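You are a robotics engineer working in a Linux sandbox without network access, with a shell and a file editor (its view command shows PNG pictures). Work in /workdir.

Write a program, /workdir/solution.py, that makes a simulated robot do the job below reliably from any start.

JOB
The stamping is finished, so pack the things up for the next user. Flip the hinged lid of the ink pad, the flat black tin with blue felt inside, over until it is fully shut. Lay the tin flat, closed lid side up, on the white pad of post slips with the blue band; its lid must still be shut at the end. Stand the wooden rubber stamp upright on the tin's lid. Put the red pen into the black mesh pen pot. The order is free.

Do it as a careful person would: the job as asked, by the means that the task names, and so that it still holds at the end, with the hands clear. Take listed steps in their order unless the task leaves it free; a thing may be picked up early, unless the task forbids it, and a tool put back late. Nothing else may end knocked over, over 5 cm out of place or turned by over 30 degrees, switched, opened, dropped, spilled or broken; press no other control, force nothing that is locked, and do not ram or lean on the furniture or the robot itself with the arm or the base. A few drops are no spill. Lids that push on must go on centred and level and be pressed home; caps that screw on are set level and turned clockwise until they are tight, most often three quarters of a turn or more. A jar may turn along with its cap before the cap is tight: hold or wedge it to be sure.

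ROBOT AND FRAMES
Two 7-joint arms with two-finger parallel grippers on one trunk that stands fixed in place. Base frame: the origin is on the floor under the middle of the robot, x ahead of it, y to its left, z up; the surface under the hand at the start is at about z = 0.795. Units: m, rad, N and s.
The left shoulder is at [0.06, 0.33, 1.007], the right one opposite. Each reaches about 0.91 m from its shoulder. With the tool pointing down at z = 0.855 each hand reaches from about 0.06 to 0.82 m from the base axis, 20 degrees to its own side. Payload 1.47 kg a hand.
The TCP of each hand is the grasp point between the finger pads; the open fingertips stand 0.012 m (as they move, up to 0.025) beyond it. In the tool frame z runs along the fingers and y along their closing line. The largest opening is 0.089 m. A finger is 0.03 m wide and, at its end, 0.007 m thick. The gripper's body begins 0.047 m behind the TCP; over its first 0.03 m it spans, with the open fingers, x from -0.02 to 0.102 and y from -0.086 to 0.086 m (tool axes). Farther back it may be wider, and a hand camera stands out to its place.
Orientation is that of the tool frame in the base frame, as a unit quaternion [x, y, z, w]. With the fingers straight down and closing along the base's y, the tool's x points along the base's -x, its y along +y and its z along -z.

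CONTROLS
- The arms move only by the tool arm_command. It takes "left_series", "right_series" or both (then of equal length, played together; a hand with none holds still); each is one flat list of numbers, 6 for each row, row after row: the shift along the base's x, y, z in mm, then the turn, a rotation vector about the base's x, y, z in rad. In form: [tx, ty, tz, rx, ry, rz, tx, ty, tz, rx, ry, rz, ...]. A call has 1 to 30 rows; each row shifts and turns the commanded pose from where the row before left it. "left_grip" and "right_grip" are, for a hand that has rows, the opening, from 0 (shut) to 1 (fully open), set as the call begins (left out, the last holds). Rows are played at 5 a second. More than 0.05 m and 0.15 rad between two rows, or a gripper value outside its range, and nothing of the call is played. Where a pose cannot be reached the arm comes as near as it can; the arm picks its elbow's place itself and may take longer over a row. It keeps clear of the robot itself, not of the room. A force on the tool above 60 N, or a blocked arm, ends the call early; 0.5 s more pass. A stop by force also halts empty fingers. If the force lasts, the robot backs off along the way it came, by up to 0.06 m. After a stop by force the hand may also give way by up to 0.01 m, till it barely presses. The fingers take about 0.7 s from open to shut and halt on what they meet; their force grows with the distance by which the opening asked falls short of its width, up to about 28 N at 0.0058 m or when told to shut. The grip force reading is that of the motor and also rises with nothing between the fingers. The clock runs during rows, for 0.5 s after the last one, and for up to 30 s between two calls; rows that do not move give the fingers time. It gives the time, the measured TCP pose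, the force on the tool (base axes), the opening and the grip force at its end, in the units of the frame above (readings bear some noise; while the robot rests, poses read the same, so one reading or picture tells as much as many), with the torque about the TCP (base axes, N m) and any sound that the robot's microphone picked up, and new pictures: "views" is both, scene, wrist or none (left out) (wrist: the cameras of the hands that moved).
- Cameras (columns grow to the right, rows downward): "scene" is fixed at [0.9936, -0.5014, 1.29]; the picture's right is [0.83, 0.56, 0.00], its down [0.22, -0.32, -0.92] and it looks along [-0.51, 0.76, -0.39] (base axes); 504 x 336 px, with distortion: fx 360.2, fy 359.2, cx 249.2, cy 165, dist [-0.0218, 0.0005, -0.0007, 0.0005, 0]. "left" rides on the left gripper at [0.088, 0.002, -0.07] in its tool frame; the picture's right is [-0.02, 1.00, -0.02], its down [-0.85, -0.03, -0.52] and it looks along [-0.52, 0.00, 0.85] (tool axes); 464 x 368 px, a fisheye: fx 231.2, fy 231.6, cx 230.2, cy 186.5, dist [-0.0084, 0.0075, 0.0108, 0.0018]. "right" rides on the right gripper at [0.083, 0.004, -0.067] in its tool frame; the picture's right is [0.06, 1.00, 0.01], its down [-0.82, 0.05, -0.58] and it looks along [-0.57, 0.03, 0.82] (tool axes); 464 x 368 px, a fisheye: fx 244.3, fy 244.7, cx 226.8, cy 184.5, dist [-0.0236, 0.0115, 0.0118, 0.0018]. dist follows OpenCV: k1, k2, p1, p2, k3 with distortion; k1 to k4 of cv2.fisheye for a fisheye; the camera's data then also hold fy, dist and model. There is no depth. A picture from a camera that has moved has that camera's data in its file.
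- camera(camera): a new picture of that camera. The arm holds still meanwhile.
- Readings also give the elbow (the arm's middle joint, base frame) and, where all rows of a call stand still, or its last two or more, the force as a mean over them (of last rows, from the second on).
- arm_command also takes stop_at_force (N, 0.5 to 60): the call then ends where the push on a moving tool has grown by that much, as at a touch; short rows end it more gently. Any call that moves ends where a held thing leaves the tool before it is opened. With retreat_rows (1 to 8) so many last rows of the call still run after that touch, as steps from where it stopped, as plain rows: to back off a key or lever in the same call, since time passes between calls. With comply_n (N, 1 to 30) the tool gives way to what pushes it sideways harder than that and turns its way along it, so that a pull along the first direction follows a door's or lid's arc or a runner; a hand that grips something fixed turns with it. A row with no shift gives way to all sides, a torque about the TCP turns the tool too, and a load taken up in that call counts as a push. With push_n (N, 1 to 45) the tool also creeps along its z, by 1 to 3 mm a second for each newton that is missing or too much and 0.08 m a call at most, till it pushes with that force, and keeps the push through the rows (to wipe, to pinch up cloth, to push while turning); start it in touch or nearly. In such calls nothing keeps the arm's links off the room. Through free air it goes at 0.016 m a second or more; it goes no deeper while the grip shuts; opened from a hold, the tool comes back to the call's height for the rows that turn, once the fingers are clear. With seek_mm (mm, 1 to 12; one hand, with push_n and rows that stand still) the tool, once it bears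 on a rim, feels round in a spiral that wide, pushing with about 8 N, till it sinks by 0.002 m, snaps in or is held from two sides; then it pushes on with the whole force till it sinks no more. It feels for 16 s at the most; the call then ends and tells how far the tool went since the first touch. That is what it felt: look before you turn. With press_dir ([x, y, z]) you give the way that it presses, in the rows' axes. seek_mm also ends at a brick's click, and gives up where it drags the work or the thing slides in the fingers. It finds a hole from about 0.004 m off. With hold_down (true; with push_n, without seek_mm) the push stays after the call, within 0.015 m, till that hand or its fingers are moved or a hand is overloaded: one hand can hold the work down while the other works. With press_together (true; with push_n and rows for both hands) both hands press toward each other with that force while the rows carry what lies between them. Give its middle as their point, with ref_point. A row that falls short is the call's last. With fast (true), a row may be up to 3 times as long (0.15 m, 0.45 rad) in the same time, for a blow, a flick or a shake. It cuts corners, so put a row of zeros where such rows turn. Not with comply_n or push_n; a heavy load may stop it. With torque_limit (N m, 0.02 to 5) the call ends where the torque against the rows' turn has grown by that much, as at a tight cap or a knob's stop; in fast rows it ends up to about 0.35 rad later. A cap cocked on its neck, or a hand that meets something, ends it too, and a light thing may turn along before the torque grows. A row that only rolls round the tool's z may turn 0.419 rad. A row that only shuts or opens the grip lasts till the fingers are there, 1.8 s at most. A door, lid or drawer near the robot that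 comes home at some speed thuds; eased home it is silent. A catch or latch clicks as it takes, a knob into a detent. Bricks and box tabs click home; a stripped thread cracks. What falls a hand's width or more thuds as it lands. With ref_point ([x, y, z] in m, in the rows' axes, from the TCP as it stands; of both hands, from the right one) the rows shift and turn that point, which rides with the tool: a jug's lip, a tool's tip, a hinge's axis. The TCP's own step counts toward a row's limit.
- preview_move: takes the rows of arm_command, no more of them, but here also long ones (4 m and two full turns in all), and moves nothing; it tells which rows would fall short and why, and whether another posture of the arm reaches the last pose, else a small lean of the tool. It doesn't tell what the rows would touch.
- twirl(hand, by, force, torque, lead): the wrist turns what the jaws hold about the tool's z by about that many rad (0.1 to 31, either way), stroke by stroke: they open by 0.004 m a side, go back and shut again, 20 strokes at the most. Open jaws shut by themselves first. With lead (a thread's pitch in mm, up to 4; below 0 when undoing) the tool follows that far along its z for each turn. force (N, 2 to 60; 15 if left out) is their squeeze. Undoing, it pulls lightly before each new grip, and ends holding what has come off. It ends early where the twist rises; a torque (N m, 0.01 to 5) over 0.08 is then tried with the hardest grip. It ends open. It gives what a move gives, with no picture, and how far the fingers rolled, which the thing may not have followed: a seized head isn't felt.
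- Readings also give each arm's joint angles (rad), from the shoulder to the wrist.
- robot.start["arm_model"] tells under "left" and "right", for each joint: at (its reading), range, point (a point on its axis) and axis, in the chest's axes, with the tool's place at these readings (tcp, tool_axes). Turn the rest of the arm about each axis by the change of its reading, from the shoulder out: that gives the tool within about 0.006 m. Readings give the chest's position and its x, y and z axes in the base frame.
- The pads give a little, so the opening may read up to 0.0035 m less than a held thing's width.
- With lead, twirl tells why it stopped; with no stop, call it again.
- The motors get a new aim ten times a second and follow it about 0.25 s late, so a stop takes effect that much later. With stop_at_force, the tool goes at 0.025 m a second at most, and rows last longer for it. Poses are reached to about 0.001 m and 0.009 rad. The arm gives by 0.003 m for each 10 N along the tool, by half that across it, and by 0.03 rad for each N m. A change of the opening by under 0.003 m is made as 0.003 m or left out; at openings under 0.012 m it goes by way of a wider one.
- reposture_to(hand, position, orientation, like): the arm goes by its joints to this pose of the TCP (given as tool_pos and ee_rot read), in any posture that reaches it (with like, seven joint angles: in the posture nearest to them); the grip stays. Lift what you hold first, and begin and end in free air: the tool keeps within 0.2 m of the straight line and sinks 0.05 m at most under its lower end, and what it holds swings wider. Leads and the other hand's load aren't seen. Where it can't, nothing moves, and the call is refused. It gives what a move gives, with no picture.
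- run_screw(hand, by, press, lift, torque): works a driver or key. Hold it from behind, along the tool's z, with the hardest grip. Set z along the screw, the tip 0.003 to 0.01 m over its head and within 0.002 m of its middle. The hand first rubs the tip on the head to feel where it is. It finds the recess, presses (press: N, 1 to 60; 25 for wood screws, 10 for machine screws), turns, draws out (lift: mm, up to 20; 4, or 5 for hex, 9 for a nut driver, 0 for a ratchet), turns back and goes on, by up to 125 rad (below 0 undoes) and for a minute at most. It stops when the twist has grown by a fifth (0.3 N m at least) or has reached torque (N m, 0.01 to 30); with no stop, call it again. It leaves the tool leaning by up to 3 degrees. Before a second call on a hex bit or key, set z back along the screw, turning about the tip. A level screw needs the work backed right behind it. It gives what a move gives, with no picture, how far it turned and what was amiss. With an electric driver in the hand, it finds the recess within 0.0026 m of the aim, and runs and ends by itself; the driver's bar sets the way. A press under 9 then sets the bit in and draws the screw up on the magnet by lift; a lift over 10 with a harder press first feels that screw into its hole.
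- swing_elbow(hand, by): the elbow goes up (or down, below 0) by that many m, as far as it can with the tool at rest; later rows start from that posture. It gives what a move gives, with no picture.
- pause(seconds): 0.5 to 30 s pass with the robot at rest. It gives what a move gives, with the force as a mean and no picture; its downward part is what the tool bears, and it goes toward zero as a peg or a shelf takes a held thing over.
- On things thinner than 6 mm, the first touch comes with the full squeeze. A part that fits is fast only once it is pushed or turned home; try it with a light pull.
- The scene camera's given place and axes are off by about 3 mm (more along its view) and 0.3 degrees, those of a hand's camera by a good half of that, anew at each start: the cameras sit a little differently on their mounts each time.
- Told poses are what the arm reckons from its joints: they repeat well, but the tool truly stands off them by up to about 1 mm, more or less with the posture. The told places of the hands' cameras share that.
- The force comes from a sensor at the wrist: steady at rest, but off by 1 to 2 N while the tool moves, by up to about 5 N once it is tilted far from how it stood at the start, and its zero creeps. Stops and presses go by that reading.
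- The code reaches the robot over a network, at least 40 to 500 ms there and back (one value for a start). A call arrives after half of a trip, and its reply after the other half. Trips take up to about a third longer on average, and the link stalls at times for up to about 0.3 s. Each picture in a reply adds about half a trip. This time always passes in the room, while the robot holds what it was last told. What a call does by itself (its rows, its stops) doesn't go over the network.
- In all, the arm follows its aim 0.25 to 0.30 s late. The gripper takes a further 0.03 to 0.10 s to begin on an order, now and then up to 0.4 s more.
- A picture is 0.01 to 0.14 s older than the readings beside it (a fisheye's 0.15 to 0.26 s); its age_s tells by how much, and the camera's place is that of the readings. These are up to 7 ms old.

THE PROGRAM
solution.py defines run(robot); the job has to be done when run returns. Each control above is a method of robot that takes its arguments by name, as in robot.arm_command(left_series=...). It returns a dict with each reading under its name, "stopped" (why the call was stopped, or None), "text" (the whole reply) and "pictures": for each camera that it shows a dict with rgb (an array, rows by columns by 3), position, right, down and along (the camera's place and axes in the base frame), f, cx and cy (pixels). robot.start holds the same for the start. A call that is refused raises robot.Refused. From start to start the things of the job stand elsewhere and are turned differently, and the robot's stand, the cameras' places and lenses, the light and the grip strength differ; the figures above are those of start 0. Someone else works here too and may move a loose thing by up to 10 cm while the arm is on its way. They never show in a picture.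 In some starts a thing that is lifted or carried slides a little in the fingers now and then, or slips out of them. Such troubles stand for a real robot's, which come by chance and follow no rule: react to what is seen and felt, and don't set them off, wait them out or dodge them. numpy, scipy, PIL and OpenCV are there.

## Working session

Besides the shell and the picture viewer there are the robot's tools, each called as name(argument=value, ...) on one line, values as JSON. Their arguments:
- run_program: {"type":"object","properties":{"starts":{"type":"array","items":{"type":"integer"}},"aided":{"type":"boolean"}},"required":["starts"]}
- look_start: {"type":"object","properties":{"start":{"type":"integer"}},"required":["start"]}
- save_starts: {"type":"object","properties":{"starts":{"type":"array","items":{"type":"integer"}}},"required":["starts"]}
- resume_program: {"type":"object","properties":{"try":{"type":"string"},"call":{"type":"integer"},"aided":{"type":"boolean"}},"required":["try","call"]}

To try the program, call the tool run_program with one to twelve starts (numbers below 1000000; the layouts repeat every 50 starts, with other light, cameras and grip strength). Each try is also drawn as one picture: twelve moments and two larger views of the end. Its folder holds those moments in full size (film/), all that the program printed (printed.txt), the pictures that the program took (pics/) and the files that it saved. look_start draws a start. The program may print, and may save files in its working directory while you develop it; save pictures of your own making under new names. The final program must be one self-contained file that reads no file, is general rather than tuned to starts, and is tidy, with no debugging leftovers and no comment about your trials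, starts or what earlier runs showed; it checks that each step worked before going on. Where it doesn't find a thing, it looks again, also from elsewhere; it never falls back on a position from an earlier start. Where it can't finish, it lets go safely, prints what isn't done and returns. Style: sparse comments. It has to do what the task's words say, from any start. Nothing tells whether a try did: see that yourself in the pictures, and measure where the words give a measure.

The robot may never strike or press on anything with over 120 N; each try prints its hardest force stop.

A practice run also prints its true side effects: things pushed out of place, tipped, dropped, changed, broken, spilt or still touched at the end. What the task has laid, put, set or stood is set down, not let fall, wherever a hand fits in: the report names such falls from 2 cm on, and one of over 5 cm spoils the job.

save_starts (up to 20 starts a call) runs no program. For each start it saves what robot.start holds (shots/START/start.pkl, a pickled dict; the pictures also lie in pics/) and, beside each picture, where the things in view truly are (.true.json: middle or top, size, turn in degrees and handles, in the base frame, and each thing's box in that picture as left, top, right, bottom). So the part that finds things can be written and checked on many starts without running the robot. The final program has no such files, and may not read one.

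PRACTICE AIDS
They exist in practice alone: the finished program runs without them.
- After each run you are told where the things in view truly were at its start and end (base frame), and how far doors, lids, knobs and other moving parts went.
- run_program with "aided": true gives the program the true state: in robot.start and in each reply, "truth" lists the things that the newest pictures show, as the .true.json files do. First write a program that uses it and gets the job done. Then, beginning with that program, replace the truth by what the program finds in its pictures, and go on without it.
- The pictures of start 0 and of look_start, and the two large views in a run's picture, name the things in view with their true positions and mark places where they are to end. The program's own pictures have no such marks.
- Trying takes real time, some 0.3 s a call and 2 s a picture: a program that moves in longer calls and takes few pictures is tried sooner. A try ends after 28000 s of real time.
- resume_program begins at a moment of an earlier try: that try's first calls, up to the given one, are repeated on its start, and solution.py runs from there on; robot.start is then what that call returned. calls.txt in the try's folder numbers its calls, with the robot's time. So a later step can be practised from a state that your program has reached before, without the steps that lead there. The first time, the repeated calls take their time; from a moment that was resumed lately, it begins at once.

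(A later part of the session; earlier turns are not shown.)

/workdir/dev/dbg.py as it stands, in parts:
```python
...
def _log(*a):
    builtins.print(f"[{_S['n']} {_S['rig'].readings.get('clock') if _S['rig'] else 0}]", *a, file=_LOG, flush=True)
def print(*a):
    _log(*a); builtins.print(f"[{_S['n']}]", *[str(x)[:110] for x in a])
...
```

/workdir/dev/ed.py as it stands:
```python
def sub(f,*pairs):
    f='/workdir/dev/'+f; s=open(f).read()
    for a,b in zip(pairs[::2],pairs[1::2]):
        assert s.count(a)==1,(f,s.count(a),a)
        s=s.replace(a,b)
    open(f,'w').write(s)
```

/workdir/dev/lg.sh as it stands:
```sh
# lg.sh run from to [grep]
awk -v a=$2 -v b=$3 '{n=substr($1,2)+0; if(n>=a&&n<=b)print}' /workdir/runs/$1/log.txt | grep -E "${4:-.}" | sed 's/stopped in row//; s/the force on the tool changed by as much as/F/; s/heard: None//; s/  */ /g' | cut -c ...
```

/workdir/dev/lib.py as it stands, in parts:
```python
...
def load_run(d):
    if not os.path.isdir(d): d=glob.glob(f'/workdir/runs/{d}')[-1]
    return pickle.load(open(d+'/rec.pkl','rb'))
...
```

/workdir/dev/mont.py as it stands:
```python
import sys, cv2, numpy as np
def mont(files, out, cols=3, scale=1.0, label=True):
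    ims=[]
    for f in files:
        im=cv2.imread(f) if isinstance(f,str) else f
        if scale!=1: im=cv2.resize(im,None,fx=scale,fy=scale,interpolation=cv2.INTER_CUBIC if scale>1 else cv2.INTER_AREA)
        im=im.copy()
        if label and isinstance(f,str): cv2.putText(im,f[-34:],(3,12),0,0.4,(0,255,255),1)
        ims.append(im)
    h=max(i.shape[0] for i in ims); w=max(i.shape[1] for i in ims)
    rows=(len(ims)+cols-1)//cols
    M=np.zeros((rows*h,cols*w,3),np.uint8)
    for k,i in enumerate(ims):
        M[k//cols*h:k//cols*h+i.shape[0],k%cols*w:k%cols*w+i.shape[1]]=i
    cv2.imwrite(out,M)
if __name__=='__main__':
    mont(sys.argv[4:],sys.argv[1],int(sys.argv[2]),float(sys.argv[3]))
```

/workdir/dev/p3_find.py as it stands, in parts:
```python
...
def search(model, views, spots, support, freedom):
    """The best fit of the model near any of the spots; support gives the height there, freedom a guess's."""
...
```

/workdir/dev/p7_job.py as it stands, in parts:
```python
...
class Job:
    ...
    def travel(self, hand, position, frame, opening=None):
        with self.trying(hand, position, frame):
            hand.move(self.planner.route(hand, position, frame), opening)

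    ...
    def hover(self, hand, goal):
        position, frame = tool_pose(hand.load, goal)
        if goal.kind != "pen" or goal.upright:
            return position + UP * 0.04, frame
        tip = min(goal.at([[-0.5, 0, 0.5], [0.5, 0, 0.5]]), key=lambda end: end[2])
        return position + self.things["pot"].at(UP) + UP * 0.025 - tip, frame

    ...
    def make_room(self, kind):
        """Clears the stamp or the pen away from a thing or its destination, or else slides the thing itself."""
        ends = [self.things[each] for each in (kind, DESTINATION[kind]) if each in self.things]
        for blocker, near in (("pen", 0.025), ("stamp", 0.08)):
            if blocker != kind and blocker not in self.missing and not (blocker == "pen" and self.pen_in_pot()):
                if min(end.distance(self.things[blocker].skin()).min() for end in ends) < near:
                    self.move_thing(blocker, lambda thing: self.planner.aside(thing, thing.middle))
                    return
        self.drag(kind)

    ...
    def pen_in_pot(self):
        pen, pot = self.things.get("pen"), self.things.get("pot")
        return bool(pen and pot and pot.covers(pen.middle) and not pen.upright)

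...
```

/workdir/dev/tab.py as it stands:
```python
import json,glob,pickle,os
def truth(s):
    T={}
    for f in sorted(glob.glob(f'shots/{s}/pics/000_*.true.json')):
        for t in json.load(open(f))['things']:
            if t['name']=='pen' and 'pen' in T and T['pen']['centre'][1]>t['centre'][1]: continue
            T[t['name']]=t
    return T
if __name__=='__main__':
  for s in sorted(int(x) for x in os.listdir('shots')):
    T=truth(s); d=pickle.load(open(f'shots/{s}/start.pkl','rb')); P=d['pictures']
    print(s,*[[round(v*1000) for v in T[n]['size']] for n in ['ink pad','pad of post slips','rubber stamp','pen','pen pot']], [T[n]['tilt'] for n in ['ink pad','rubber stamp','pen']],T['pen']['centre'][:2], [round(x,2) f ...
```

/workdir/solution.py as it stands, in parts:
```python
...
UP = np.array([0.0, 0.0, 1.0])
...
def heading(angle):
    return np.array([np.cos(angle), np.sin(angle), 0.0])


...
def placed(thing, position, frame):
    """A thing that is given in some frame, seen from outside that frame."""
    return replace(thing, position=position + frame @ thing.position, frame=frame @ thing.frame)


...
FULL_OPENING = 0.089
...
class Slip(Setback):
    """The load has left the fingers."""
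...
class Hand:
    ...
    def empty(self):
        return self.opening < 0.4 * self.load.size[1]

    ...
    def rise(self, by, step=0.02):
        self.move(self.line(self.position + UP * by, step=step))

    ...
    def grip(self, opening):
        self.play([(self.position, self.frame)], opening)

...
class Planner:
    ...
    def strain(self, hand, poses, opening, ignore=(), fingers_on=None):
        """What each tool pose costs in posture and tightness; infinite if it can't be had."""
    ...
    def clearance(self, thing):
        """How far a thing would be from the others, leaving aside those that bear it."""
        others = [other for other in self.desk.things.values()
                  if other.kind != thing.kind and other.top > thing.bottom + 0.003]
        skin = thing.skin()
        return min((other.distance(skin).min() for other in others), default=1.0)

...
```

```bash
cd /workdir/dev && cat > scen.py <<'E'


# ---- recovery drill: each thing is let go once, somewhere near its destination ----
_carry = Job.carry
_dropped = set()
def _drill(self, hand, goal):
    if goal.kind in _dropped:
        return _carry(self, hand, goal)
    _dropped.add(goal.kind)
    rng = np.random.default_rng(int(abs(self.rig.robot.start["pictures"]["scene"]["position"][0]) * 1e6) + len(_dropped))
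    position, frame = self.hover(hand, goal)
    for _ in range(60):
        radius = {"tin": rng.uniform(0.04, 0.1), "pen": rng.uniform(0.03, 0.12), "stamp": rng.uniform(0.02, 0.08)}[goal.kind]
        spot = position + heading(rng.uniform(0, 6.3)) * radius + UP * rng.uniform(0, 0.02)
        if self.planner.strain(hand, [(spot, frame)], FULL_OPENING)[0] < np.inf and self.planner.clearance(placed(hand.load, spot, frame)) > 0.015:
            break
    else:
        return _carry(self, hand, goal)
    self.travel(hand, spot, frame)
    _log("DRILL", goal.kind, spot - position)
    load, hand.load = hand.load, None
    hand.grip(min(hand.opening + 0.015, FULL_OPENING)); hand.grip(None); hand.rise(0.04); hand.grip(0.0)
    hand.load = load
    if not hand.empty():
        hand.grip(FULL_OPENING); hand.load = None; hand.rise(0.06); hand.grip(0.0); hand.load = load
    raise Slip(f"drill: {goal.kind}")
Job.carry = _drill
E
cat > build.sh <<'E'
cd /workdir; cat dev/p[0-9]_*.py > solution.py; [ "$1" = final ] || cat dev/dbg.py >> solution.py; [ "$1" = drill ] && cat dev/scen.py >> solution.py; python3 -c "import ast;ast.parse(open('solution.py').read())"; wc -l solution.py
E
python3 - <<'E'
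from ed import sub
sub('p7_job.py','''            if blocker != kind and blocker not in self.missing and not (blocker == "pen" and self.pen_in_pot()):
''','''            if blocker not in [kind, *self.missing] and not (blocker == "pen" and self.pen_in_pot()):
''')
E
sh build.sh drill
```

```text
1817 solution.py
```

run_program(starts=[32,33,34,35,50,51], aided=true)

```text
start 32: the program ran to its end; ended at 461 s after 195 calls; force stops 0; side effects: none; picture: runs/011_start32/film.png
truly, at the start (base frame, m): ink pad lid middle [0.629, -0.199, 0.763], turned to 68.5 degrees (shut 0.0, open 179.0); ink pad middle [0.605, -0.214, 0.728], turned -57.0 degrees; pad of post slips middle [0.737, -0.156, 0.725], turned 76.0 degrees; rubber stamp middle [0.461, -0.189, 0.758], turned 58.0 degrees; pen middle [0.606, 0.144, 0.726], turned -11.0 degrees; pen pot middle [0.637, 0.251, 0.77], turned 61.0 degrees
truly, at the end (base frame, m): ink pad lid middle [0.736, -0.151, 0.743], turned to -0.0 degrees (shut 0.0, open 179.0); ink pad middle [0.736, -0.151, 0.736], turned 76.0 degrees; pad of post slips middle [0.737, -0.156, 0.725], turned 76.0 degrees; rubber stamp middle [0.738, -0.15, 0.781], turned 76.0 degrees; pen middle [0.637, 0.243, 0.784], turned 149.0 degrees; pen pot middle [0.637, 0.251, 0.77], turned 61.0 degrees
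truly, parts that move: ink pad lid turns from 0 (shut) to 179 (open) degrees: 68.5 at the start, -0 to 68.5 on the way, -0 at the end; stapler arm turns from 0 (shut) to 9 (open) degrees: -0 at the start, -0 to -0 on the way, -0 at the end; cable flap turns from 0 (shut) to 105 (open) degrees: 77.4 at the start, 77.4 to 77.4 on the way, 77.4 at the end
[46] Setback: drill: tin.
[65] Setback: the lid didn't catch.
[126] Setback: drill: pen.
[169] Setback: drill: stamp.

start 33: the program ran to its end; ended at 369 s after 176 calls; force stops 0; side effects: none; picture: runs/011_start33/film.png
truly, at the start (base frame, m): ink pad lid middle [0.642, -0.046, 0.811], turned to 86.9 degrees (shut 0.0, open 179.0); ink pad middle [0.656, -0.086, 0.772], turned 19.0 degrees; pad of post slips middle [0.823, 0.169, 0.769], turned 94.0 degrees; rubber stamp middle [0.606, 0.269, 0.805], turned 165.0 degrees; pen middle [0.487, 0.077, 0.77], turned 146.0 degrees; pen pot middle [0.772, 0.419, 0.815], turned 160.0 degrees
truly, at the end (base frame, m): ink pad lid middle [0.825, 0.17, 0.788], turned to -0.0 degrees (shut 0.0, open 179.0); ink pad middle [0.825, 0.17, 0.781], turned 3.0 degrees; pad of post slips middle [0.823, 0.169, 0.769], turned 94.0 degrees; rubber stamp middle [0.83, 0.171, 0.83], turned -176.0 degrees; pen middle [0.934, 0.39, 0.771], turned -173.0 degrees; pen pot middle [0.772, 0.419, 0.815], turned 160.0 degrees; stapler arm middle [0.776, -0.358, 0.804], turned to -0.0 degrees (shut 0.0, open 9.0); stapler middle [0.778, -0.357, 0.78], turned -152.0 degrees
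truly, parts that move: ink pad lid turns from 0 (shut) to 179 (open) degrees: 86.9 at the start, -0 to 86.9 on the way, -0 at the end; stapler arm turns from 0 (shut) to 9 (open) degrees: -0 at the start, -0 to -0 on the way, -0 at the end
[44] Setback: drill: tin.
[57] Setback: the lid didn't catch.
[115] Setback: drill: pen.
[118] Making room: no hand can take the pen to its place.
[118] Setback: no hand can set its fingertips on the pen.
[137] Setback: drill: stamp.
[164] Making room: no hand can take the pen to its place.
[164] Setback: no hand can set its fingertips on the pen.
[169] Making room: no hand can take the pen to its place.
[169] Setback: no hand can set its fingertips on the pen.
[173] Making room: no hand can take the pen to its place.
[173] Setback: no hand can set its fingertips on the pen.
[176] Not done: putting the pen into the pot.

start 34: the program ran to its end; ended at 452 s after 205 calls; force stops 0; side effects: stamp tipped; stamp was dropped, not set down; picture: runs/011_start34/film.png
truly, at the start (base frame, m): ink pad lid middle [0.771, -0.428, 0.758], turned to 85.9 degrees (shut 0.0, open 179.0); ink pad middle [0.74, -0.404, 0.721], turned -128.0 degrees; pad of post slips middle [0.759, -0.134, 0.719], turned 179.0 degrees; rubber stamp middle [0.487, 0.023, 0.752], turned -117.0 degrees; pen middle [0.563, 0.147, 0.719], turned -81.0 degrees; pen pot middle [0.849, 0.045, 0.759], turned 41.0 degrees
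truly, at the end (base frame, m): ink pad lid middle [0.764, -0.132, 0.737], turned to -0.0 degrees (shut 0.0, open 179.0); ink pad middle [0.764, -0.132, 0.73], turned 180.0 degrees; pad of post slips middle [0.759, -0.134, 0.719], turned 179.0 degrees; rubber stamp middle [0.561, -0.177, 0.736], turned 19.0 degrees; pen middle [0.848, 0.036, 0.772], turned 147.0 degrees; pen pot middle [0.849, 0.045, 0.759], turned 41.0 degrees; pen middle [0.586, -0.772, 0.719], turned -14.0 degrees
truly, parts that move: ink pad lid turns from 0 (shut) to 179 (open) degrees: 85.9 at the start, -0 to 85.9 on the way, -0 at the end; stapler arm turns from 0 (shut) to 9 (open) degrees: -0 at the start, -0 to -0 on the way, -0 at the end; cable flap turns from 0 (shut) to 105 (open) degrees: 99.6 at the start, 99.6 to 99.6 on the way, 99.6 at the end
[44] Setback: drill: tin.
[69] Setback: the fingers came down on something at the tin.
[88] Setback: the pen slipped out of the fingers.
[126] Setback: the fingers came down on something at the tin.
[185] Setback: drill: stamp.
[191] Setback: the stamp can't be made out where it was.
[205] Not done: standing the stamp on the ink pad.

start 35: the program ran to its end; ended at 1018 s after 411 calls; force stops 0; side effects: none; picture: runs/011_start35/film.png
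truly, at the start (base frame, m): ink pad lid middle [0.414, -0.144, 0.769], turned to 75.9 degrees (shut 0.0, open 179.0); ink pad middle [0.381, -0.144, 0.732], turned -91.0 degrees; pad of post slips middle [0.593, -0.01, 0.73], turned 175.0 degrees; rubber stamp middle [0.398, -0.009, 0.763], turned -134.0 degrees; pen middle [0.423, 0.226, 0.73], turned -162.0 degrees; pen pot middle [0.675, 0.198, 0.772], turned 153.0 degrees
truly, at the end (base frame, m): ink pad lid middle [0.626, -0.003, 0.748], turned to -0.0 degrees (shut 0.0, open 179.0); ink pad middle [0.626, -0.003, 0.741], turned -8.0 degrees; pad of post slips middle [0.593, -0.01, 0.73], turned 175.0 degrees; rubber stamp middle [0.398, -0.009, 0.763], turned -134.0 degrees; pen middle [0.693, 0.195, 0.791], turned 172.0 degrees; pen pot middle [0.675, 0.198, 0.772], turned 153.0 degrees
truly, parts that move: ink pad lid turns from 0 (shut) to 179 (open) degrees: 75.9 at the start, -0 to 75.9 on the way, -0 at the end; stapler arm turns from 0 (shut) to 9 (open) degrees: -0 at the start, -0 to -0 on the way, -0 at the end
[45] Setback: drill: tin.
[69] Setback: the lid didn't catch.
[94] Setback: the lid didn't catch.
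[128] Setback: drill: pen.
[267] Setback: the lid didn't catch.
[295] Setback: the lid didn't catch.
[321] Setback: the lid didn't catch.
[340] Setback: the tin can't be made out where it was.
[369] Setback: the lid didn't catch.
[396] Setback: the lid didn't catch.
[411] Not done: shutting the ink pad's lid.
[411] Not done: laying the ink pad on the post slips.
[411] Not done: standing the stamp on the ink pad.

start 50: the program ran to its end; ended at 790 s after 296 calls; force stops 1, the hardest at 60 N; side effects: stamp tipped; stamp was dropped, not set down; picture: runs/011_start50/film.png
truly, at the start (base frame, m): ink pad lid middle [0.615, 0.056, 0.841], turned to 93.3 degrees (shut 0.0, open 179.0); ink pad middle [0.598, 0.01, 0.802], turned -20.0 degrees; pad of post slips middle [0.839, 0.179, 0.799], turned 81.0 degrees; rubber stamp middle [0.637, 0.156, 0.836], turned 69.0 degrees; pen middle [0.51, 0.527, 0.8], turned 60.0 degrees; pen pot middle [0.771, 0.559, 0.844], turned -42.0 degrees
truly, at the end (base frame, m): ink pad lid middle [0.844, 0.181, 0.819], turned to -0.0 degrees (shut 0.0, open 179.0); ink pad middle [0.844, 0.181, 0.812], turned -10.0 degrees; pad of post slips middle [0.84, 0.179, 0.799], turned 81.0 degrees; rubber stamp middle [0.814, 0.367, 0.811], turned -70.0 degrees; pen middle [0.83, 0.662, 0.8], turned 179.0 degrees; pen pot middle [0.771, 0.559, 0.844], turned -42.0 degrees; stapler arm middle [0.842, -0.329, 0.84], turned to -0.0 degrees (shut 0.0, open 9.0)
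truly, parts that move: ink pad lid turns from 0 (shut) to 179 (open) degrees: 93.3 at the start, -0 to 93.3 on the way, -0 at the end; stapler arm turns from 0 (shut) to 9 (open) degrees: -0 at the start, -0 to -0 on the way, -0 at the end; cable flap turns from 0 (shut) to 105 (open) degrees: 70.4 at the start, 70.4 to 70.4 on the way, 70.4 at the end
[44] Setback: drill: tin.
[69] Setback: the lid didn't catch.
[81] Setback: the lid didn't catch.
[105] Setback: drill: pen.
[109] Making room: no hand can take the pen to its place.
[111] Setback: the left hand was held up: it fell short.
[126] Setback: the lid didn't catch.
[183] Setback: drill: stamp.
[187] Making room: no hand can take the stamp to its place.
[200] Making room: no hand can take the pen to its place.
[202] Setback: the left hand was held up: it fell short.
[206] Making room: no hand can take the stamp to its place.
[219] Making room: no hand can take the stamp to its place.
[232] Making room: no hand can take the pen to its place.
[234] Setback: the left hand was held up: it fell short.
[238] Making room: no hand can take the stamp to its place.
[251] Making room: no hand can take the stamp to its place.
[264] Making room: no hand can take the pen to its place.
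[266] Setback: the left hand was held up: stopped in row 21 (left hand): the force on the tool passed its limit at 6
[270] Making room: no hand can take the stamp to its place.
[283] Making room: no hand can take the stamp to its place.
[296] Not done: putting the pen into the pot.
[296] Not done: standing the stamp on the ink pad.

start 51: the program ran to its end; ended at 528 s after 231 calls; force stops 0; side effects: none; picture: runs/011_start51/film.png
truly, at the start (base frame, m): ink pad lid middle [0.45, -0.217, 0.766], turned to 80.0 degrees (shut 0.0, open 179.0); ink pad middle [0.462, -0.183, 0.729], turned 161.0 degrees; pad of post slips middle [0.699, -0.208, 0.727], turned 64.0 degrees; rubber stamp middle [0.461, 0.044, 0.76], turned 168.0 degrees; pen middle [0.663, 0.254, 0.727], turned 12.0 degrees; pen pot middle [0.761, -0.05, 0.771], turned 39.0 degrees
truly, at the end (base frame, m): ink pad lid middle [0.703, -0.207, 0.745], turned to -0.0 degrees (shut 0.0, open 179.0); ink pad middle [0.703, -0.207, 0.738], turned 63.0 degrees; pad of post slips middle [0.7, -0.208, 0.727], turned 64.0 degrees; rubber stamp middle [0.7, -0.205, 0.784], turned 94.0 degrees; pen middle [0.768, -0.051, 0.783], turned 154.0 degrees; pen pot middle [0.762, -0.05, 0.771], turned 38.0 degrees; pen middle [0.523, -0.769, 0.727], turned -15.0 degrees; highlighter middle [0.472, -0.841, 0.731], turned -20.0 degrees
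truly, parts that move: ink pad lid turns from 0 (shut) to 179 (open) degrees: 80 at the start, -0 to 80 on the way, -0 at the end; cable flap turns from 0 (shut) to 105 (open) degrees: 101 at the start, 101 to 101 on the way, 101 at the end; stapler arm turns from 0 (shut) to 9 (open) degrees: -0 at the start, -0 to -0 on the way, -0 at the end
[45] Setback: drill: tin.
[70] Setback: the lid didn't catch.
[84] Setback: the lid didn't catch.
[93] Setback: the pen can't be made out where it was.
[113] Setback: the pen slipped out of the fingers.
[175] Setback: drill: stamp.
```

```bash
cd /workdir; sh dev/lg.sh 011_start34 44 130 'STEP|Setback|plan|touch|find tin|DRILL' | cut -c1-150 | head -48; echo; sh dev/lg.sh 011_start34 180 210 'stamp|Setback' | head -20
```

```text
[44 97.7] Setback: drill: tin.
[48 106.0] find tin sc 0.84 at [ 0.797 -0.224 0.721] yaw 178 tilt 0 size [107. 70.3 13.9] lid 0 ERR [-0. 3. 0.] yaw -1 tilt 0 3.8s
[48 106.0] STEP lid missing []
[51 118.8] find tin sc 0.85 at [ 0.794 -0.226 0.721] yaw 179 tilt 0 size [107. 70.3 13.9] lid 0 ERR [-3. 1. 0.] yaw -0 tilt 0 0.0s
[55 126.3] touch right 0.5 q [0.141, 1.037, 0.047, 1.171, -0.065, 0.634, 0.033]
[60 136.9] find tin sc 0.83 at [ 0.797 -0.224 0.722] yaw 179 tilt 0 size [107. 70.3 13.9] lid 0 ERR [0. 3. 1.] yaw -0 tilt 0 3.7s
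[60 136.9] STEP tin missing []
[60 136.9] plan tin right final=True cost 0.29 (grasp 0.20) pitch 0.25->0.25 roll -0.17->-0.30 to [ 0.762 -0.132 0.73 ] 0.2s
[63 149.4] find tin sc 0.85 at [ 0.794 -0.226 0.722] yaw 179 tilt 0 size [107. 70.3 13.9] lid 0 ERR [-3. 1. 1.] yaw -0 tilt 0 0.0s
[65 151.6] find tin sc 0.86 at [ 0.794 -0.226 0.722] yaw 179 tilt 0 size [107. 70.3 13.9] lid 0 ERR [-3. 1. 1.] yaw -0 tilt 0 0.0s
[68 155.8] touch right 7.8 q [0.133, 1.093, 0.028, 1.098, -0.093, 0.717, 0.227]
[69 156.8] Setback: the fingers came down on something at the tin.
[74 169.6] find tin sc 0.88 at [ 0.797 -0.225 0.722] yaw 179 tilt 0 size [107. 70.3 13.9] lid 0 ERR [-0. 2. 1.] yaw -0 tilt 0 0.0s
[74 169.6] STEP pen missing []
[74 169.6] plan pen left final=True cost 2.12 (grasp 0.27) pitch 0.00->1.37 roll 2.01->0.08 to [0.852 0.045 0.78 ] 1.0s
[83 189.1] touch left 1.0 q [0.302, 0.522, -0.021, 2.061, 0.021, 0.559, 2.0]
[88 196.5] Setback: the pen slipped out of the fingers.
[92 204.1] find tin sc 0.87 at [ 0.797 -0.225 0.723] yaw 179 tilt 0 size [107. 70.3 13.9] lid 0 ERR [0. 2. 2.] yaw -0 tilt 0 0.0s
[92 204.1] STEP pen missing []
[92 204.1] plan pen left final=True cost 1.76 (grasp 0.26) pitch -0.15->1.22 roll 1.67->0.08 to [0.853 0.045 0.781] 1.0s
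[101 223.7] touch left 1.2 q [0.365, 0.574, -0.14, 1.969, 0.386, 0.62, 1.346]
[110 246.3] touch left -1.4 q [0.552, 1.251, -0.34, 1.237, 0.093, -0.518, 0.284]
[117 258.4] find tin sc 0.87 at [ 0.797 -0.224 0.723] yaw 179 tilt 0 size [107. 70.3 13.9] lid 0 ERR [0. 3. 2.] yaw -0 tilt 0 0.1s
[117 258.4] STEP tin missing []
[117 258.4] plan tin right final=True cost 1.87 (grasp 1.34) pitch 0.75->0.75 roll -0.17->-0.30 to [ 0.762 -0.131 0.731] 0.3s
[120 270.9] find tin sc 0.83 at [ 0.795 -0.226 0.723] yaw 179 tilt 0 size [107. 70.3 13.9] lid 0 ERR [-2. 1. 2.] yaw -0 tilt 0 0.0s
[122 273.4] find tin sc 0.83 at [ 0.794 -0.226 0.723] yaw 179 tilt 0 size [107. 70.3 13.9] lid 0 ERR [-3. 1. 2.] yaw -0 tilt 0 0.0s
[125 277.6] touch right 6.0 q [0.368, 1.012, -0.309, 1.609, -0.222, -0.204, 0.557]
[126 278.5] Setback: the fingers came down on something at the tin.

[181 399.9] DRILL stamp [-0.069 -0.014 0.016]
[185 404.0] Setback: drill: stamp.
[188 410.4] find stamp sc 0.92 at [ 0.563 -0.177 0.737] yaw 19 tilt 109 size [59. 31.5 77.9] ERR [2. 0. 1.] yaw -0 tilt 108 1.2s
[188 410.4] STEP stamp missing []
[188 410.4] plan stamp right final=True cost 2.08 (grasp 0.94) pitch 0.85->-1.05 roll 0.03->2.06 to [ 0.765 -0.132 0.777] 0.2s
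[191 421.3] find stamp sc 0.00 at [ 0.563 -0.177 0.737] yaw 19 tilt 109 size [59. 31.5 77.9] ERR [2. 0. 1.] yaw -0 tilt 108 0.1s
[191 421.3] Setback: the stamp can't be made out where it was.
[194 428.7] find stamp sc 0.00 at [ 0.563 -0.177 0.737] yaw 19 tilt 109 size [59. 31.5 77.9] ERR [2. 0. 1.] yaw -0 tilt 108 0.3s
[194 428.7] find stamp sc 0.00 at [ 0.563 -0.177 0.737] yaw 19 tilt 109 size [59. 31.5 77.9] ERR [2. 0. 1.] yaw -0 tilt 108 0.3s
[198 438.8] find stamp sc 0.00 at [ 0.563 -0.177 0.737] yaw 19 tilt 109 size [59. 31.5 77.9] ERR [2. 0. 1.] yaw -0 tilt 108 0.3s
[198 438.8] find stamp sc 0.00 at [ 0.563 -0.177 0.737] yaw 19 tilt 109 size [59. 31.5 77.9] ERR [2. 0. 1.] yaw -0 tilt 108 0.3s
[201 444.5] find stamp sc 0.00 at [ 0.563 -0.177 0.737] yaw 19 tilt 109 size [59. 31.5 77.9] ERR [2. 0. 1.] yaw -0 tilt 108 0.3s
[201 444.5] find stamp sc 0.00 at [ 0.563 -0.177 0.737] yaw 19 tilt 109 size [59. 31.5 77.9] ERR [2. 0. 1.] yaw -0 tilt 108 0.3s
[205 452.3] find stamp sc 0.00 at [ 0.563 -0.177 0.737] yaw 19 tilt 109 size [59. 31.5 77.9] ERR [2. 0. 1.] yaw -0 tilt 108 0.3s
[205 452.3] find stamp sc 0.00 at [ 0.563 -0.177 0.737] yaw 19 tilt 109 size [59. 31.5 77.9] ERR [2. 0. 1.] yaw -0 tilt 108 0.3s
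[205 452.3] STEP None missing ['stamp']
[205 452.3] Not done: standing the stamp on the ink pad.
```

```bash
cd /workdir; sh dev/lg.sh 011_start34 44 61 'find pad' | cut -c1-150;  sh dev/lg.sh 011_start34 127 165 'STEP|Setback|plan|touch|way_out|stop' | cut -c1-150 | head -14; echo; sh dev/lg.sh 011_start35 40 345 'STEP|Setback|plan|touch|DRILL|way_out' | cut -c1-110 | sed 's/ q .*//' | head -70
```

```text
[48 106.0] find pad sc 0.81 at [ 0.762 -0.132 0.719] yaw 178 tilt 0 size [143.9 101.4 8.7] ERR [ 3. 2. -0.] yaw -1 tilt 0 1.2s
[60 136.9] find pad sc 0.82 at [ 0.762 -0.132 0.719] yaw 178 tilt 0 size [143.9 101.4 8.7] ERR [ 3. 2. -0.] yaw -1 tilt 0 1.2s
[131 290.0] STEP tin missing []
[131 290.0] way_out [-0.071 -0.071 0. ] 0.2s
[137 309.6] stop: 13 (right hand): F [[0.7954, -0.2236, 0.7564]]
[138 311.0] stop: 4 (right hand): F [[0.7951, -0.2238, 0.7565]]
[138 311.0] touch right -1.6 q [0.126, 1.068, 0.093, 1.093, -0.354, 0.759, 0.764]
[146 327.2] STEP tin missing []
[146 327.2] plan tin right final=True cost 0.27 (grasp 0.19) pitch 0.25->0.25 roll -0.06->-0.30 to [ 0.762 -0.134 0.731] 0.2s
[154 350.0] stop: 8 (right hand): F [[0.7214, -0.2971, 0.7297]]
[155 351.4] stop: 4 (right hand): F [[0.7213, -0.2972, 0.7296]]
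[155 351.4] touch right 0.2 q [0.051, 0.826, 0.0, 1.637, -0.047, 0.426, 0.112]
[163 366.0] stop: 17 (right hand): F [[0.762, -0.132, 0.7458]]
[164 367.4] stop: 4 (right hand): F [[0.7619, -0.1331, 0.7456]]
[164 367.4] touch right -1.8 q [0.314, 1.023, -0.037, 1.206, -0.08, 0.67, 0.377]

[41 98.0] DRILL tin [-0.039 0.018 0.008]
[45 102.7] Setback: drill: tin.
[61 145.3] STEP lid missing []
[67 160.9] touch left 9.1
[69 164.1] Setback: the lid didn't catch.
[85 204.3] STEP lid missing []
[91 220.1] touch left 7.7
[94 225.6] Setback: the lid didn't catch.
[110 265.8] STEP pen missing []
[110 265.8] plan pen left final=True cost 1.64 (grasp 0.35) pitch -0.30->1.07 roll 0.55->-0.05 to [0.681 0.195
[119 285.6] touch left 0.8
[124 295.4] DRILL pen [-0.04 0.09 0.004]
[128 299.8] Setback: drill: pen.
[145 344.2] STEP pen missing []
[145 344.2] plan pen left final=False cost 0.61 (grasp 0.01) pitch 0.00->0.00 roll 0.22->0.00 to [0.73 0.4 0.7
[154 365.2] touch left 0.3
[162 379.3] touch left -0.7
[181 424.7] STEP pen missing []
[181 424.7] plan pen left final=False cost 0.14 (grasp 0.00) pitch 0.00->0.00 roll 0.01->-0.00 to [0.61 0.4 0.
[190 445.3] touch left 0.3
[198 458.5] touch left -0.4
[217 503.7] STEP pen missing []
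[217 503.7] plan pen left final=True cost 1.56 (grasp 0.27) pitch -0.30->1.07 roll 0.00->-0.05 to [0.681 0.195
[226 522.5] touch left 0.2
[235 542.8] touch left 3.2
[255 591.5] STEP lid missing []
[262 607.7] touch left 4.6
[267 621.5] Setback: the lid didn't catch.
[283 662.4] STEP lid missing []
[290 678.4] touch left 4.0
[295 692.5] Setback: the lid didn't catch.
[310 733.9] STEP lid missing []
[316 748.3] touch left 8.5
[321 762.8] Setback: the lid didn't catch.
[337 815.8] STEP lid missing []
[340 825.2] Setback: the tin can't be made out where it was.
```

```bash
cd /workdir; sh dev/lg.sh 011_start35 0 70 'find (pad|tin)|height|plan' | cut -c1-130 | uniq -f2 | head -30; python3 dev/pic.py 011_start35:49:left 011_start35:49:right 011_start35:49:scene
```

```text
[3 9.1] find tin sc 0.93 at [ 0.387 -0.145 0.736] yaw -91 tilt 0 size [104.7 68.8 13.4] lid 75 ERR [ 6. -1. 4.] yaw 0 tilt 0 3.7s
[3 9.1] find pad sc 0.96 at [ 0.596 -0.009 0.726] yaw 175 tilt 0 size [142. 99.8 8.7] ERR [ 3. 1. -4.] yaw -0 tilt 0 0.8s
[3 9.1] height 0.7264
[9 33.0] height 0.7256
[11 37.4] find tin sc 0.94 at [ 0.383 -0.142 0.733] yaw -91 tilt 0 size [104.3 70.3 13.6] lid 76 ERR [2. 2. 1.] yaw 0 tilt 0 0.0s
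[17 50.5] find tin sc 0.89 at [ 0.383 -0.143 0.733] yaw -90 tilt 0 size [106. 70. 13.7] lid 0 ERR [2. 1. 1.] yaw 1 tilt 0 0.0s
[27 68.8] find tin sc 0.91 at [ 0.384 -0.144 0.733] yaw -91 tilt 0 size [104.7 66.6 13.4] lid 0 ERR [ 3. -0. 1.] yaw 0 tilt 0 0.1s
[27 68.8] find pad sc 0.95 at [ 0.596 -0.01 0.729] yaw 174 tilt 0 size [141.5 99.6 8.8] ERR [ 3. 0. -1.] yaw -1 tilt 0 0.1s
[27 68.8] plan tin left final=True cost 0.05 (grasp 0.03) pitch 0.00->0.00 roll -0.62->0.47 to [ 0.596 -0.01 0.74 ] 0.4s
[30 78.7] find tin sc 0.93 at [ 0.382 -0.146 0.733] yaw -91 tilt 0 size [104.7 66.6 13.4] lid 0 ERR [ 1. -2. 1.] yaw 0 tilt 0 0.0s
[32 81.0] find tin sc 0.94 at [ 0.381 -0.145 0.733] yaw -91 tilt 0 size [104.7 66.6 13.4] lid 0 ERR [ 0. -1. 1.] yaw 0 tilt 0 0.0s
[48 109.9] find tin sc 0.95 at [0.558 0.008 0.733] yaw -6 tilt 0 size [104.7 66.6 13.4] lid 0 ERR [ 2. 0. -8.] yaw 0 tilt 0 0.0s
[48 109.9] find pad sc 0.39 at [ 0.596 -0.009 0.729] yaw 174 tilt 0 size [141.5 99.6 8.8] ERR [ 3. 1. -1.] yaw -1 tilt 0 1.4s
[48 109.9] find pad sc 0.39 at [ 0.596 -0.009 0.729] yaw 174 tilt 0 size [141.5 99.6 8.8] ERR [ 3. 1. -1.] yaw -1 tilt 0 1.3s
[52 120.2] find pad sc 0.38 at [ 0.595 -0.01 0.729] yaw 174 tilt 0 size [141.5 99.6 8.8] ERR [ 2. 0. -1.] yaw -1 tilt 0 1.6s
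[57 134.7] find pad sc 0.47 at [ 0.768 -0.718 0.73 ] yaw 176 tilt 0 size [141.5 99.6 8.8] ERR [ 175. -708. 0.] yaw 1 tilt 0 1.5s
[57 134.7] find pad sc 0.49 at [ 0.768 -0.718 0.73 ] yaw 176 tilt 0 size [141.5 99.6 8.8] ERR [ 175. -708. 0.] yaw 1 tilt 0 1.1s
[61 145.3] find pad sc 0.00 at [ 0.768 -0.718 0.73 ] yaw 175 tilt 0 size [141.5 99.6 8.8] ERR [ 175. -708. 0.] yaw 0 tilt 0 1.2s
[61 145.3] find pad sc 0.00 at [ 0.768 -0.718 0.73 ] yaw 175 tilt 0 size [141.5 99.6 8.8] ERR [ 175. -708. 0.] yaw 0 tilt 0 1.1s
[64 156.0] find tin sc 0.92 at [0.556 0.009 0.734] yaw -6 tilt 0 size [104.7 66.6 13.4] lid 0 ERR [-0. 1. -7.] yaw 0 tilt 0 0.0s
```

View /workdir/view/a.png

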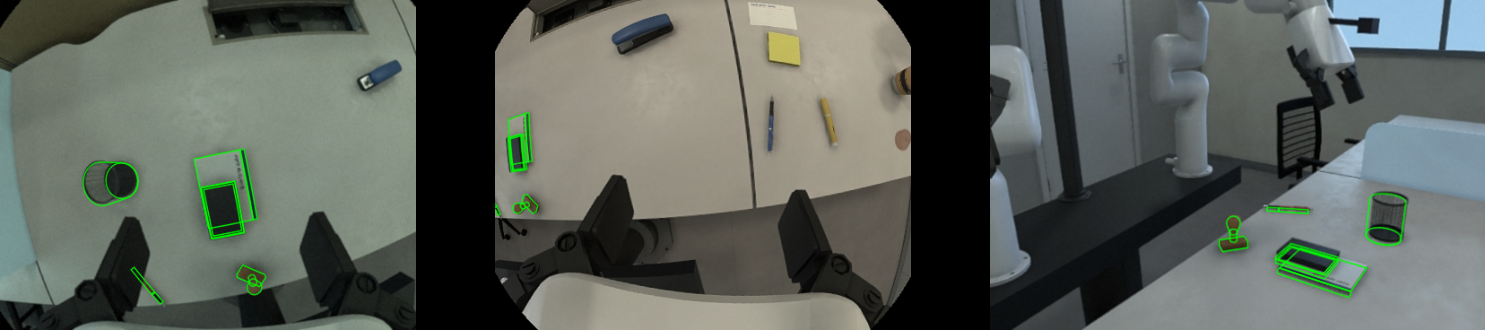

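```bash
cd /workdir; sh dev/lg.sh 011_start50 105 112 'STEP|Setback|plan|touch|DRILL|way_out|find pen|stop' | cut -c1-140; sh dev/lg.sh 011_start50 180 222 'Setback|plan|touch|DRILL|way_out|find stamp|stop' | cut -c1-140 | head -20;  sh dev/lg.sh 011_start50 264 267 'stop' ; sed -n '110,112p;266,267p' runs/011_start50/calls.txt | cut -c1-300
```

```text
[105 254.7] Setback: drill: pen.
[109 265.1] find pen sc 0.83 at [0.831 0.661 0.799] yaw -180 tilt 0 size [133.6 9.7 9.8] ERR [ 1. -1. -1.] yaw 1 tilt 36 0.7s
[109 265.1] STEP pen missing []
[109 265.1] plan none
[109 265.1] way_out [-0.097 0.026 0. ] 0.1s
[111 275.6] Setback: the left hand was held up: it fell short.
[183 456.0] Setback: drill: stamp.
[187 464.8] find stamp sc 0.70 at [0.864 0.312 0.811] yaw 169 tilt 90 size [66.6 34.4 85.7] ERR [-0. -4. 0.] yaw -0 tilt 89 0.9s
[187 464.8] plan none
[187 464.8] way_out [-0.071 0.071 0. ] 0.2s
[190 475.8] find stamp sc 0.87 at [0.863 0.311 0.812] yaw 169 tilt 90 size [66.6 34.4 85.7] ERR [-1. -5. 1.] yaw 0 tilt 89 0.0s
[193 483.6] stop: 14 (left hand): F [[0.8532, 0.2848, 0.8545]]
[194 485.1] stop: 4 (left hand): F w [[0.8533, 0.2848, 0.8545]]
[194 485.1] touch left -2.7 q [0.086, 0.942, -0.044, 1.176, 0.066, 0.473, -0.038]
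[200 500.6] find stamp sc 0.80 at [0.807 0.364 0.811] yaw 109 tilt 90 size [66.6 34.4 85.7] ERR [-3. -0. 0.] yaw -2 tilt 89 1.0s
[200 500.6] plan none
[200 500.6] way_out [-0.097 0.026 0. ] 0.1s
[202 511.3] Setback: the left hand was held up: it fell short.
[206 523.6] find stamp sc 0.83 at [0.807 0.364 0.812] yaw 111 tilt 90 size [66.6 34.4 85.7] ERR [-3. -0. 1.] yaw -0 tilt 89 1.0s
[206 523.6] plan none
[206 523.6] way_out [-0.1 0. 0. ] 0.2s
[209 534.9] find stamp sc 0.90 at [0.806 0.362 0.812] yaw 111 tilt 90 size [66.6 34.4 85.7] ERR [-4. -2. 1.] yaw -0 tilt 89 0.0s
[212 542.1] stop: 14 (left hand): F [[0.7788, 0.3534, 0.8534]]
[213 543.7] stop: 4 (left hand): F w [[0.7785, 0.3533, 0.8535]]
[213 543.7] touch left -2.9 q [-0.222, 0.785, 0.267, 1.354, -0.278, 0.731, 0.154]
[219 560.8] find stamp sc 0.83 at [0.803 0.365 0.812] yaw 110 tilt 90 size [66.6 34.4 85.7] ERR [-4. -1. 1.] yaw 0 tilt 89 1.0s
[266 703.6] stop: 21 (left hand): the force on the tool passed its limit at 60 [[0.814, 0.6519, 0.9387]]
[266 703.6] Setback: the left hand was held up: 21 (left hand): the force on the tool passed its limit at 60 N (the readings are from after the stop); the commanded pose 
110 269.7 s arm_command
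111 275.6 s arm_command
112 278.3 s arm_command
266 703.6 s arm_command
267 707.1 s arm_command
```

```bash
cd /workdir; python3 dev/pic.py 011_start50:109:left 011_start50:264:left 011_start50:264:scene; python3 - <<'E'
exec(open('dev/lib.py').read())
start,rec=load_run('011_start50')
for n in (109,264):
    i=[j for j,e in enumerate(rec) if e['n']>=n][0]
    print(n,rec[i]['n'],rec[i]['reply']['left_tool_pos'])
E
```

```text
109 109 [0.6, -0.0002, 1.1241]
264 264 [0.3297, 0.1498, 1.1246]
```

View /workdir/view/a.png

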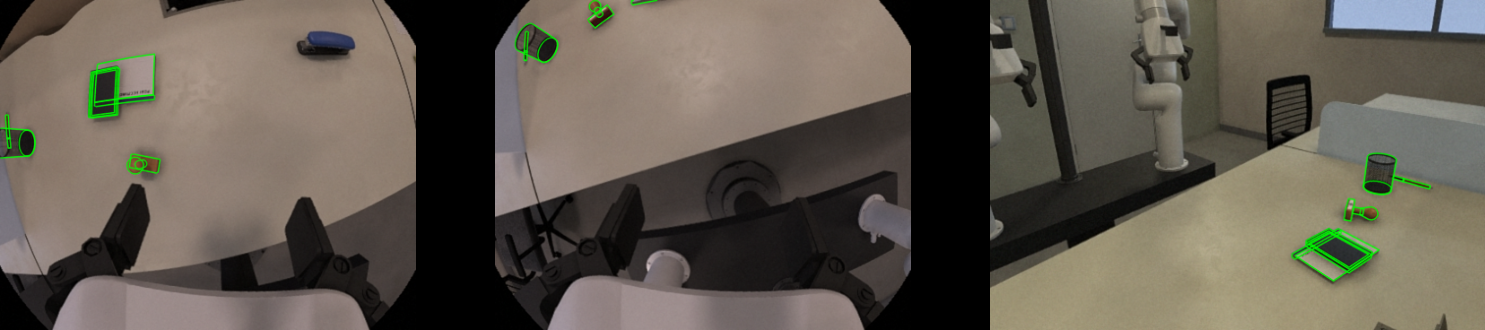

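```bash
cd /workdir; cat > dev/t9.py <<'E'
import re,glob,sys,numpy as np
for f in sorted(sum([glob.glob(f'runs/{a}/log.txt') for a in sys.argv[1:]],[])):
    L=open(f).read().split('\n')
    for i,l in enumerate(L):
        m=re.search(r'\[(\d+) ([\d.]+)\] Setback: the (\w+) slipped',l)
        if not m: continue
        k=m[3]; P=lambda s:np.array(re.search(r'(?:at|to) \[([^\]]*)\]',s)[1].split(),float)
        try:
            b=[x for x in L[:i] if f'find {k}' in x][-1]; a=[x for x in L[i:] if f'find {k}' in x][0]; g=[x for x in L[:i] if f'plan {k}' in x][-1]
            t=[x for x in L[:i] if '] grip' in x][-1]; s=[x for x in L[:i] if 'stop:' in x][-1]
            p=np.array(eval(s[s.rindex('[['):])[0])
            print(f[5:-8],k,'t %.1f'%(float(m[2])-float(t.split()[1][:-1])),'tool',((p-P(b))*100).round(),'goal',((P(g)-P(b))[:2]*100).round(),'landed',((P(a)-P(b))[:2]*100).round(),re.search(r'tilt \d+',a)[0])
        except Exception as e: print(f,k,e)
E
python3 dev/t9.py '00[89]*' '01*'
```

```text
008_start8 stamp t 3.5 tool [1. 5. 8.] goal [ 4. 13.] landed [-1.  6.] tilt 90
008_start9 pen t 4.1 tool [ 12. -15.  13.] goal [ 23. -32.] landed [  6. -10.] tilt 0
008_start9 pen t 3.6 tool [ 6. -6.  9.] goal [ 17. -22.] landed [ 1. -1.] tilt 0
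009_start20 tin t 3.7 tool [ 8. 11.  6.] goal [17. 24.] landed [5. 6.] tilt 0
009_start20 tin t 3.8 tool [6. 9. 6.] goal [12. 17.] landed [4. 7.] tilt 2
009_start20 pen t 5.4 tool [21. -8. 23.] goal [26. -9.] landed [22. -2.] tilt 0
009_start20 pen t 19.1 tool [ 3. -8. 14.] goal [ 4. -7.] landed [ 4. -7.] tilt 0
009_start6 pen t 3.9 tool [-12.   7.  13.] goal [-25.  12.] landed [-11.   5.] tilt 0
010_start27 stamp t 4.7 tool [21. 11.  9.] goal [30. 15.] landed [18.  1.] tilt 90
010_start30 pen t 1.7 tool [-4.  2.  5.] goal [ 20. -14.] landed [-1. -1.] tilt 0
010_start31 tin t 4.7 tool [ 5. 21.  5.] goal [12. 48.] landed [ 4. 17.] tilt 0
010_start31 pen t 5.1 tool [ 6.  5. 14.] goal [24. 13.] landed [8. 5.] tilt 0
011_start34 pen t 4.7 tool [10.  2. 12.] goal [ 29. -10.] landed [1. 1.] tilt 0
011_start51 pen t 2.0 tool [-5. -1.  6.] goal [ 16. -26.] landed [ 0. -0.] tilt 0
```

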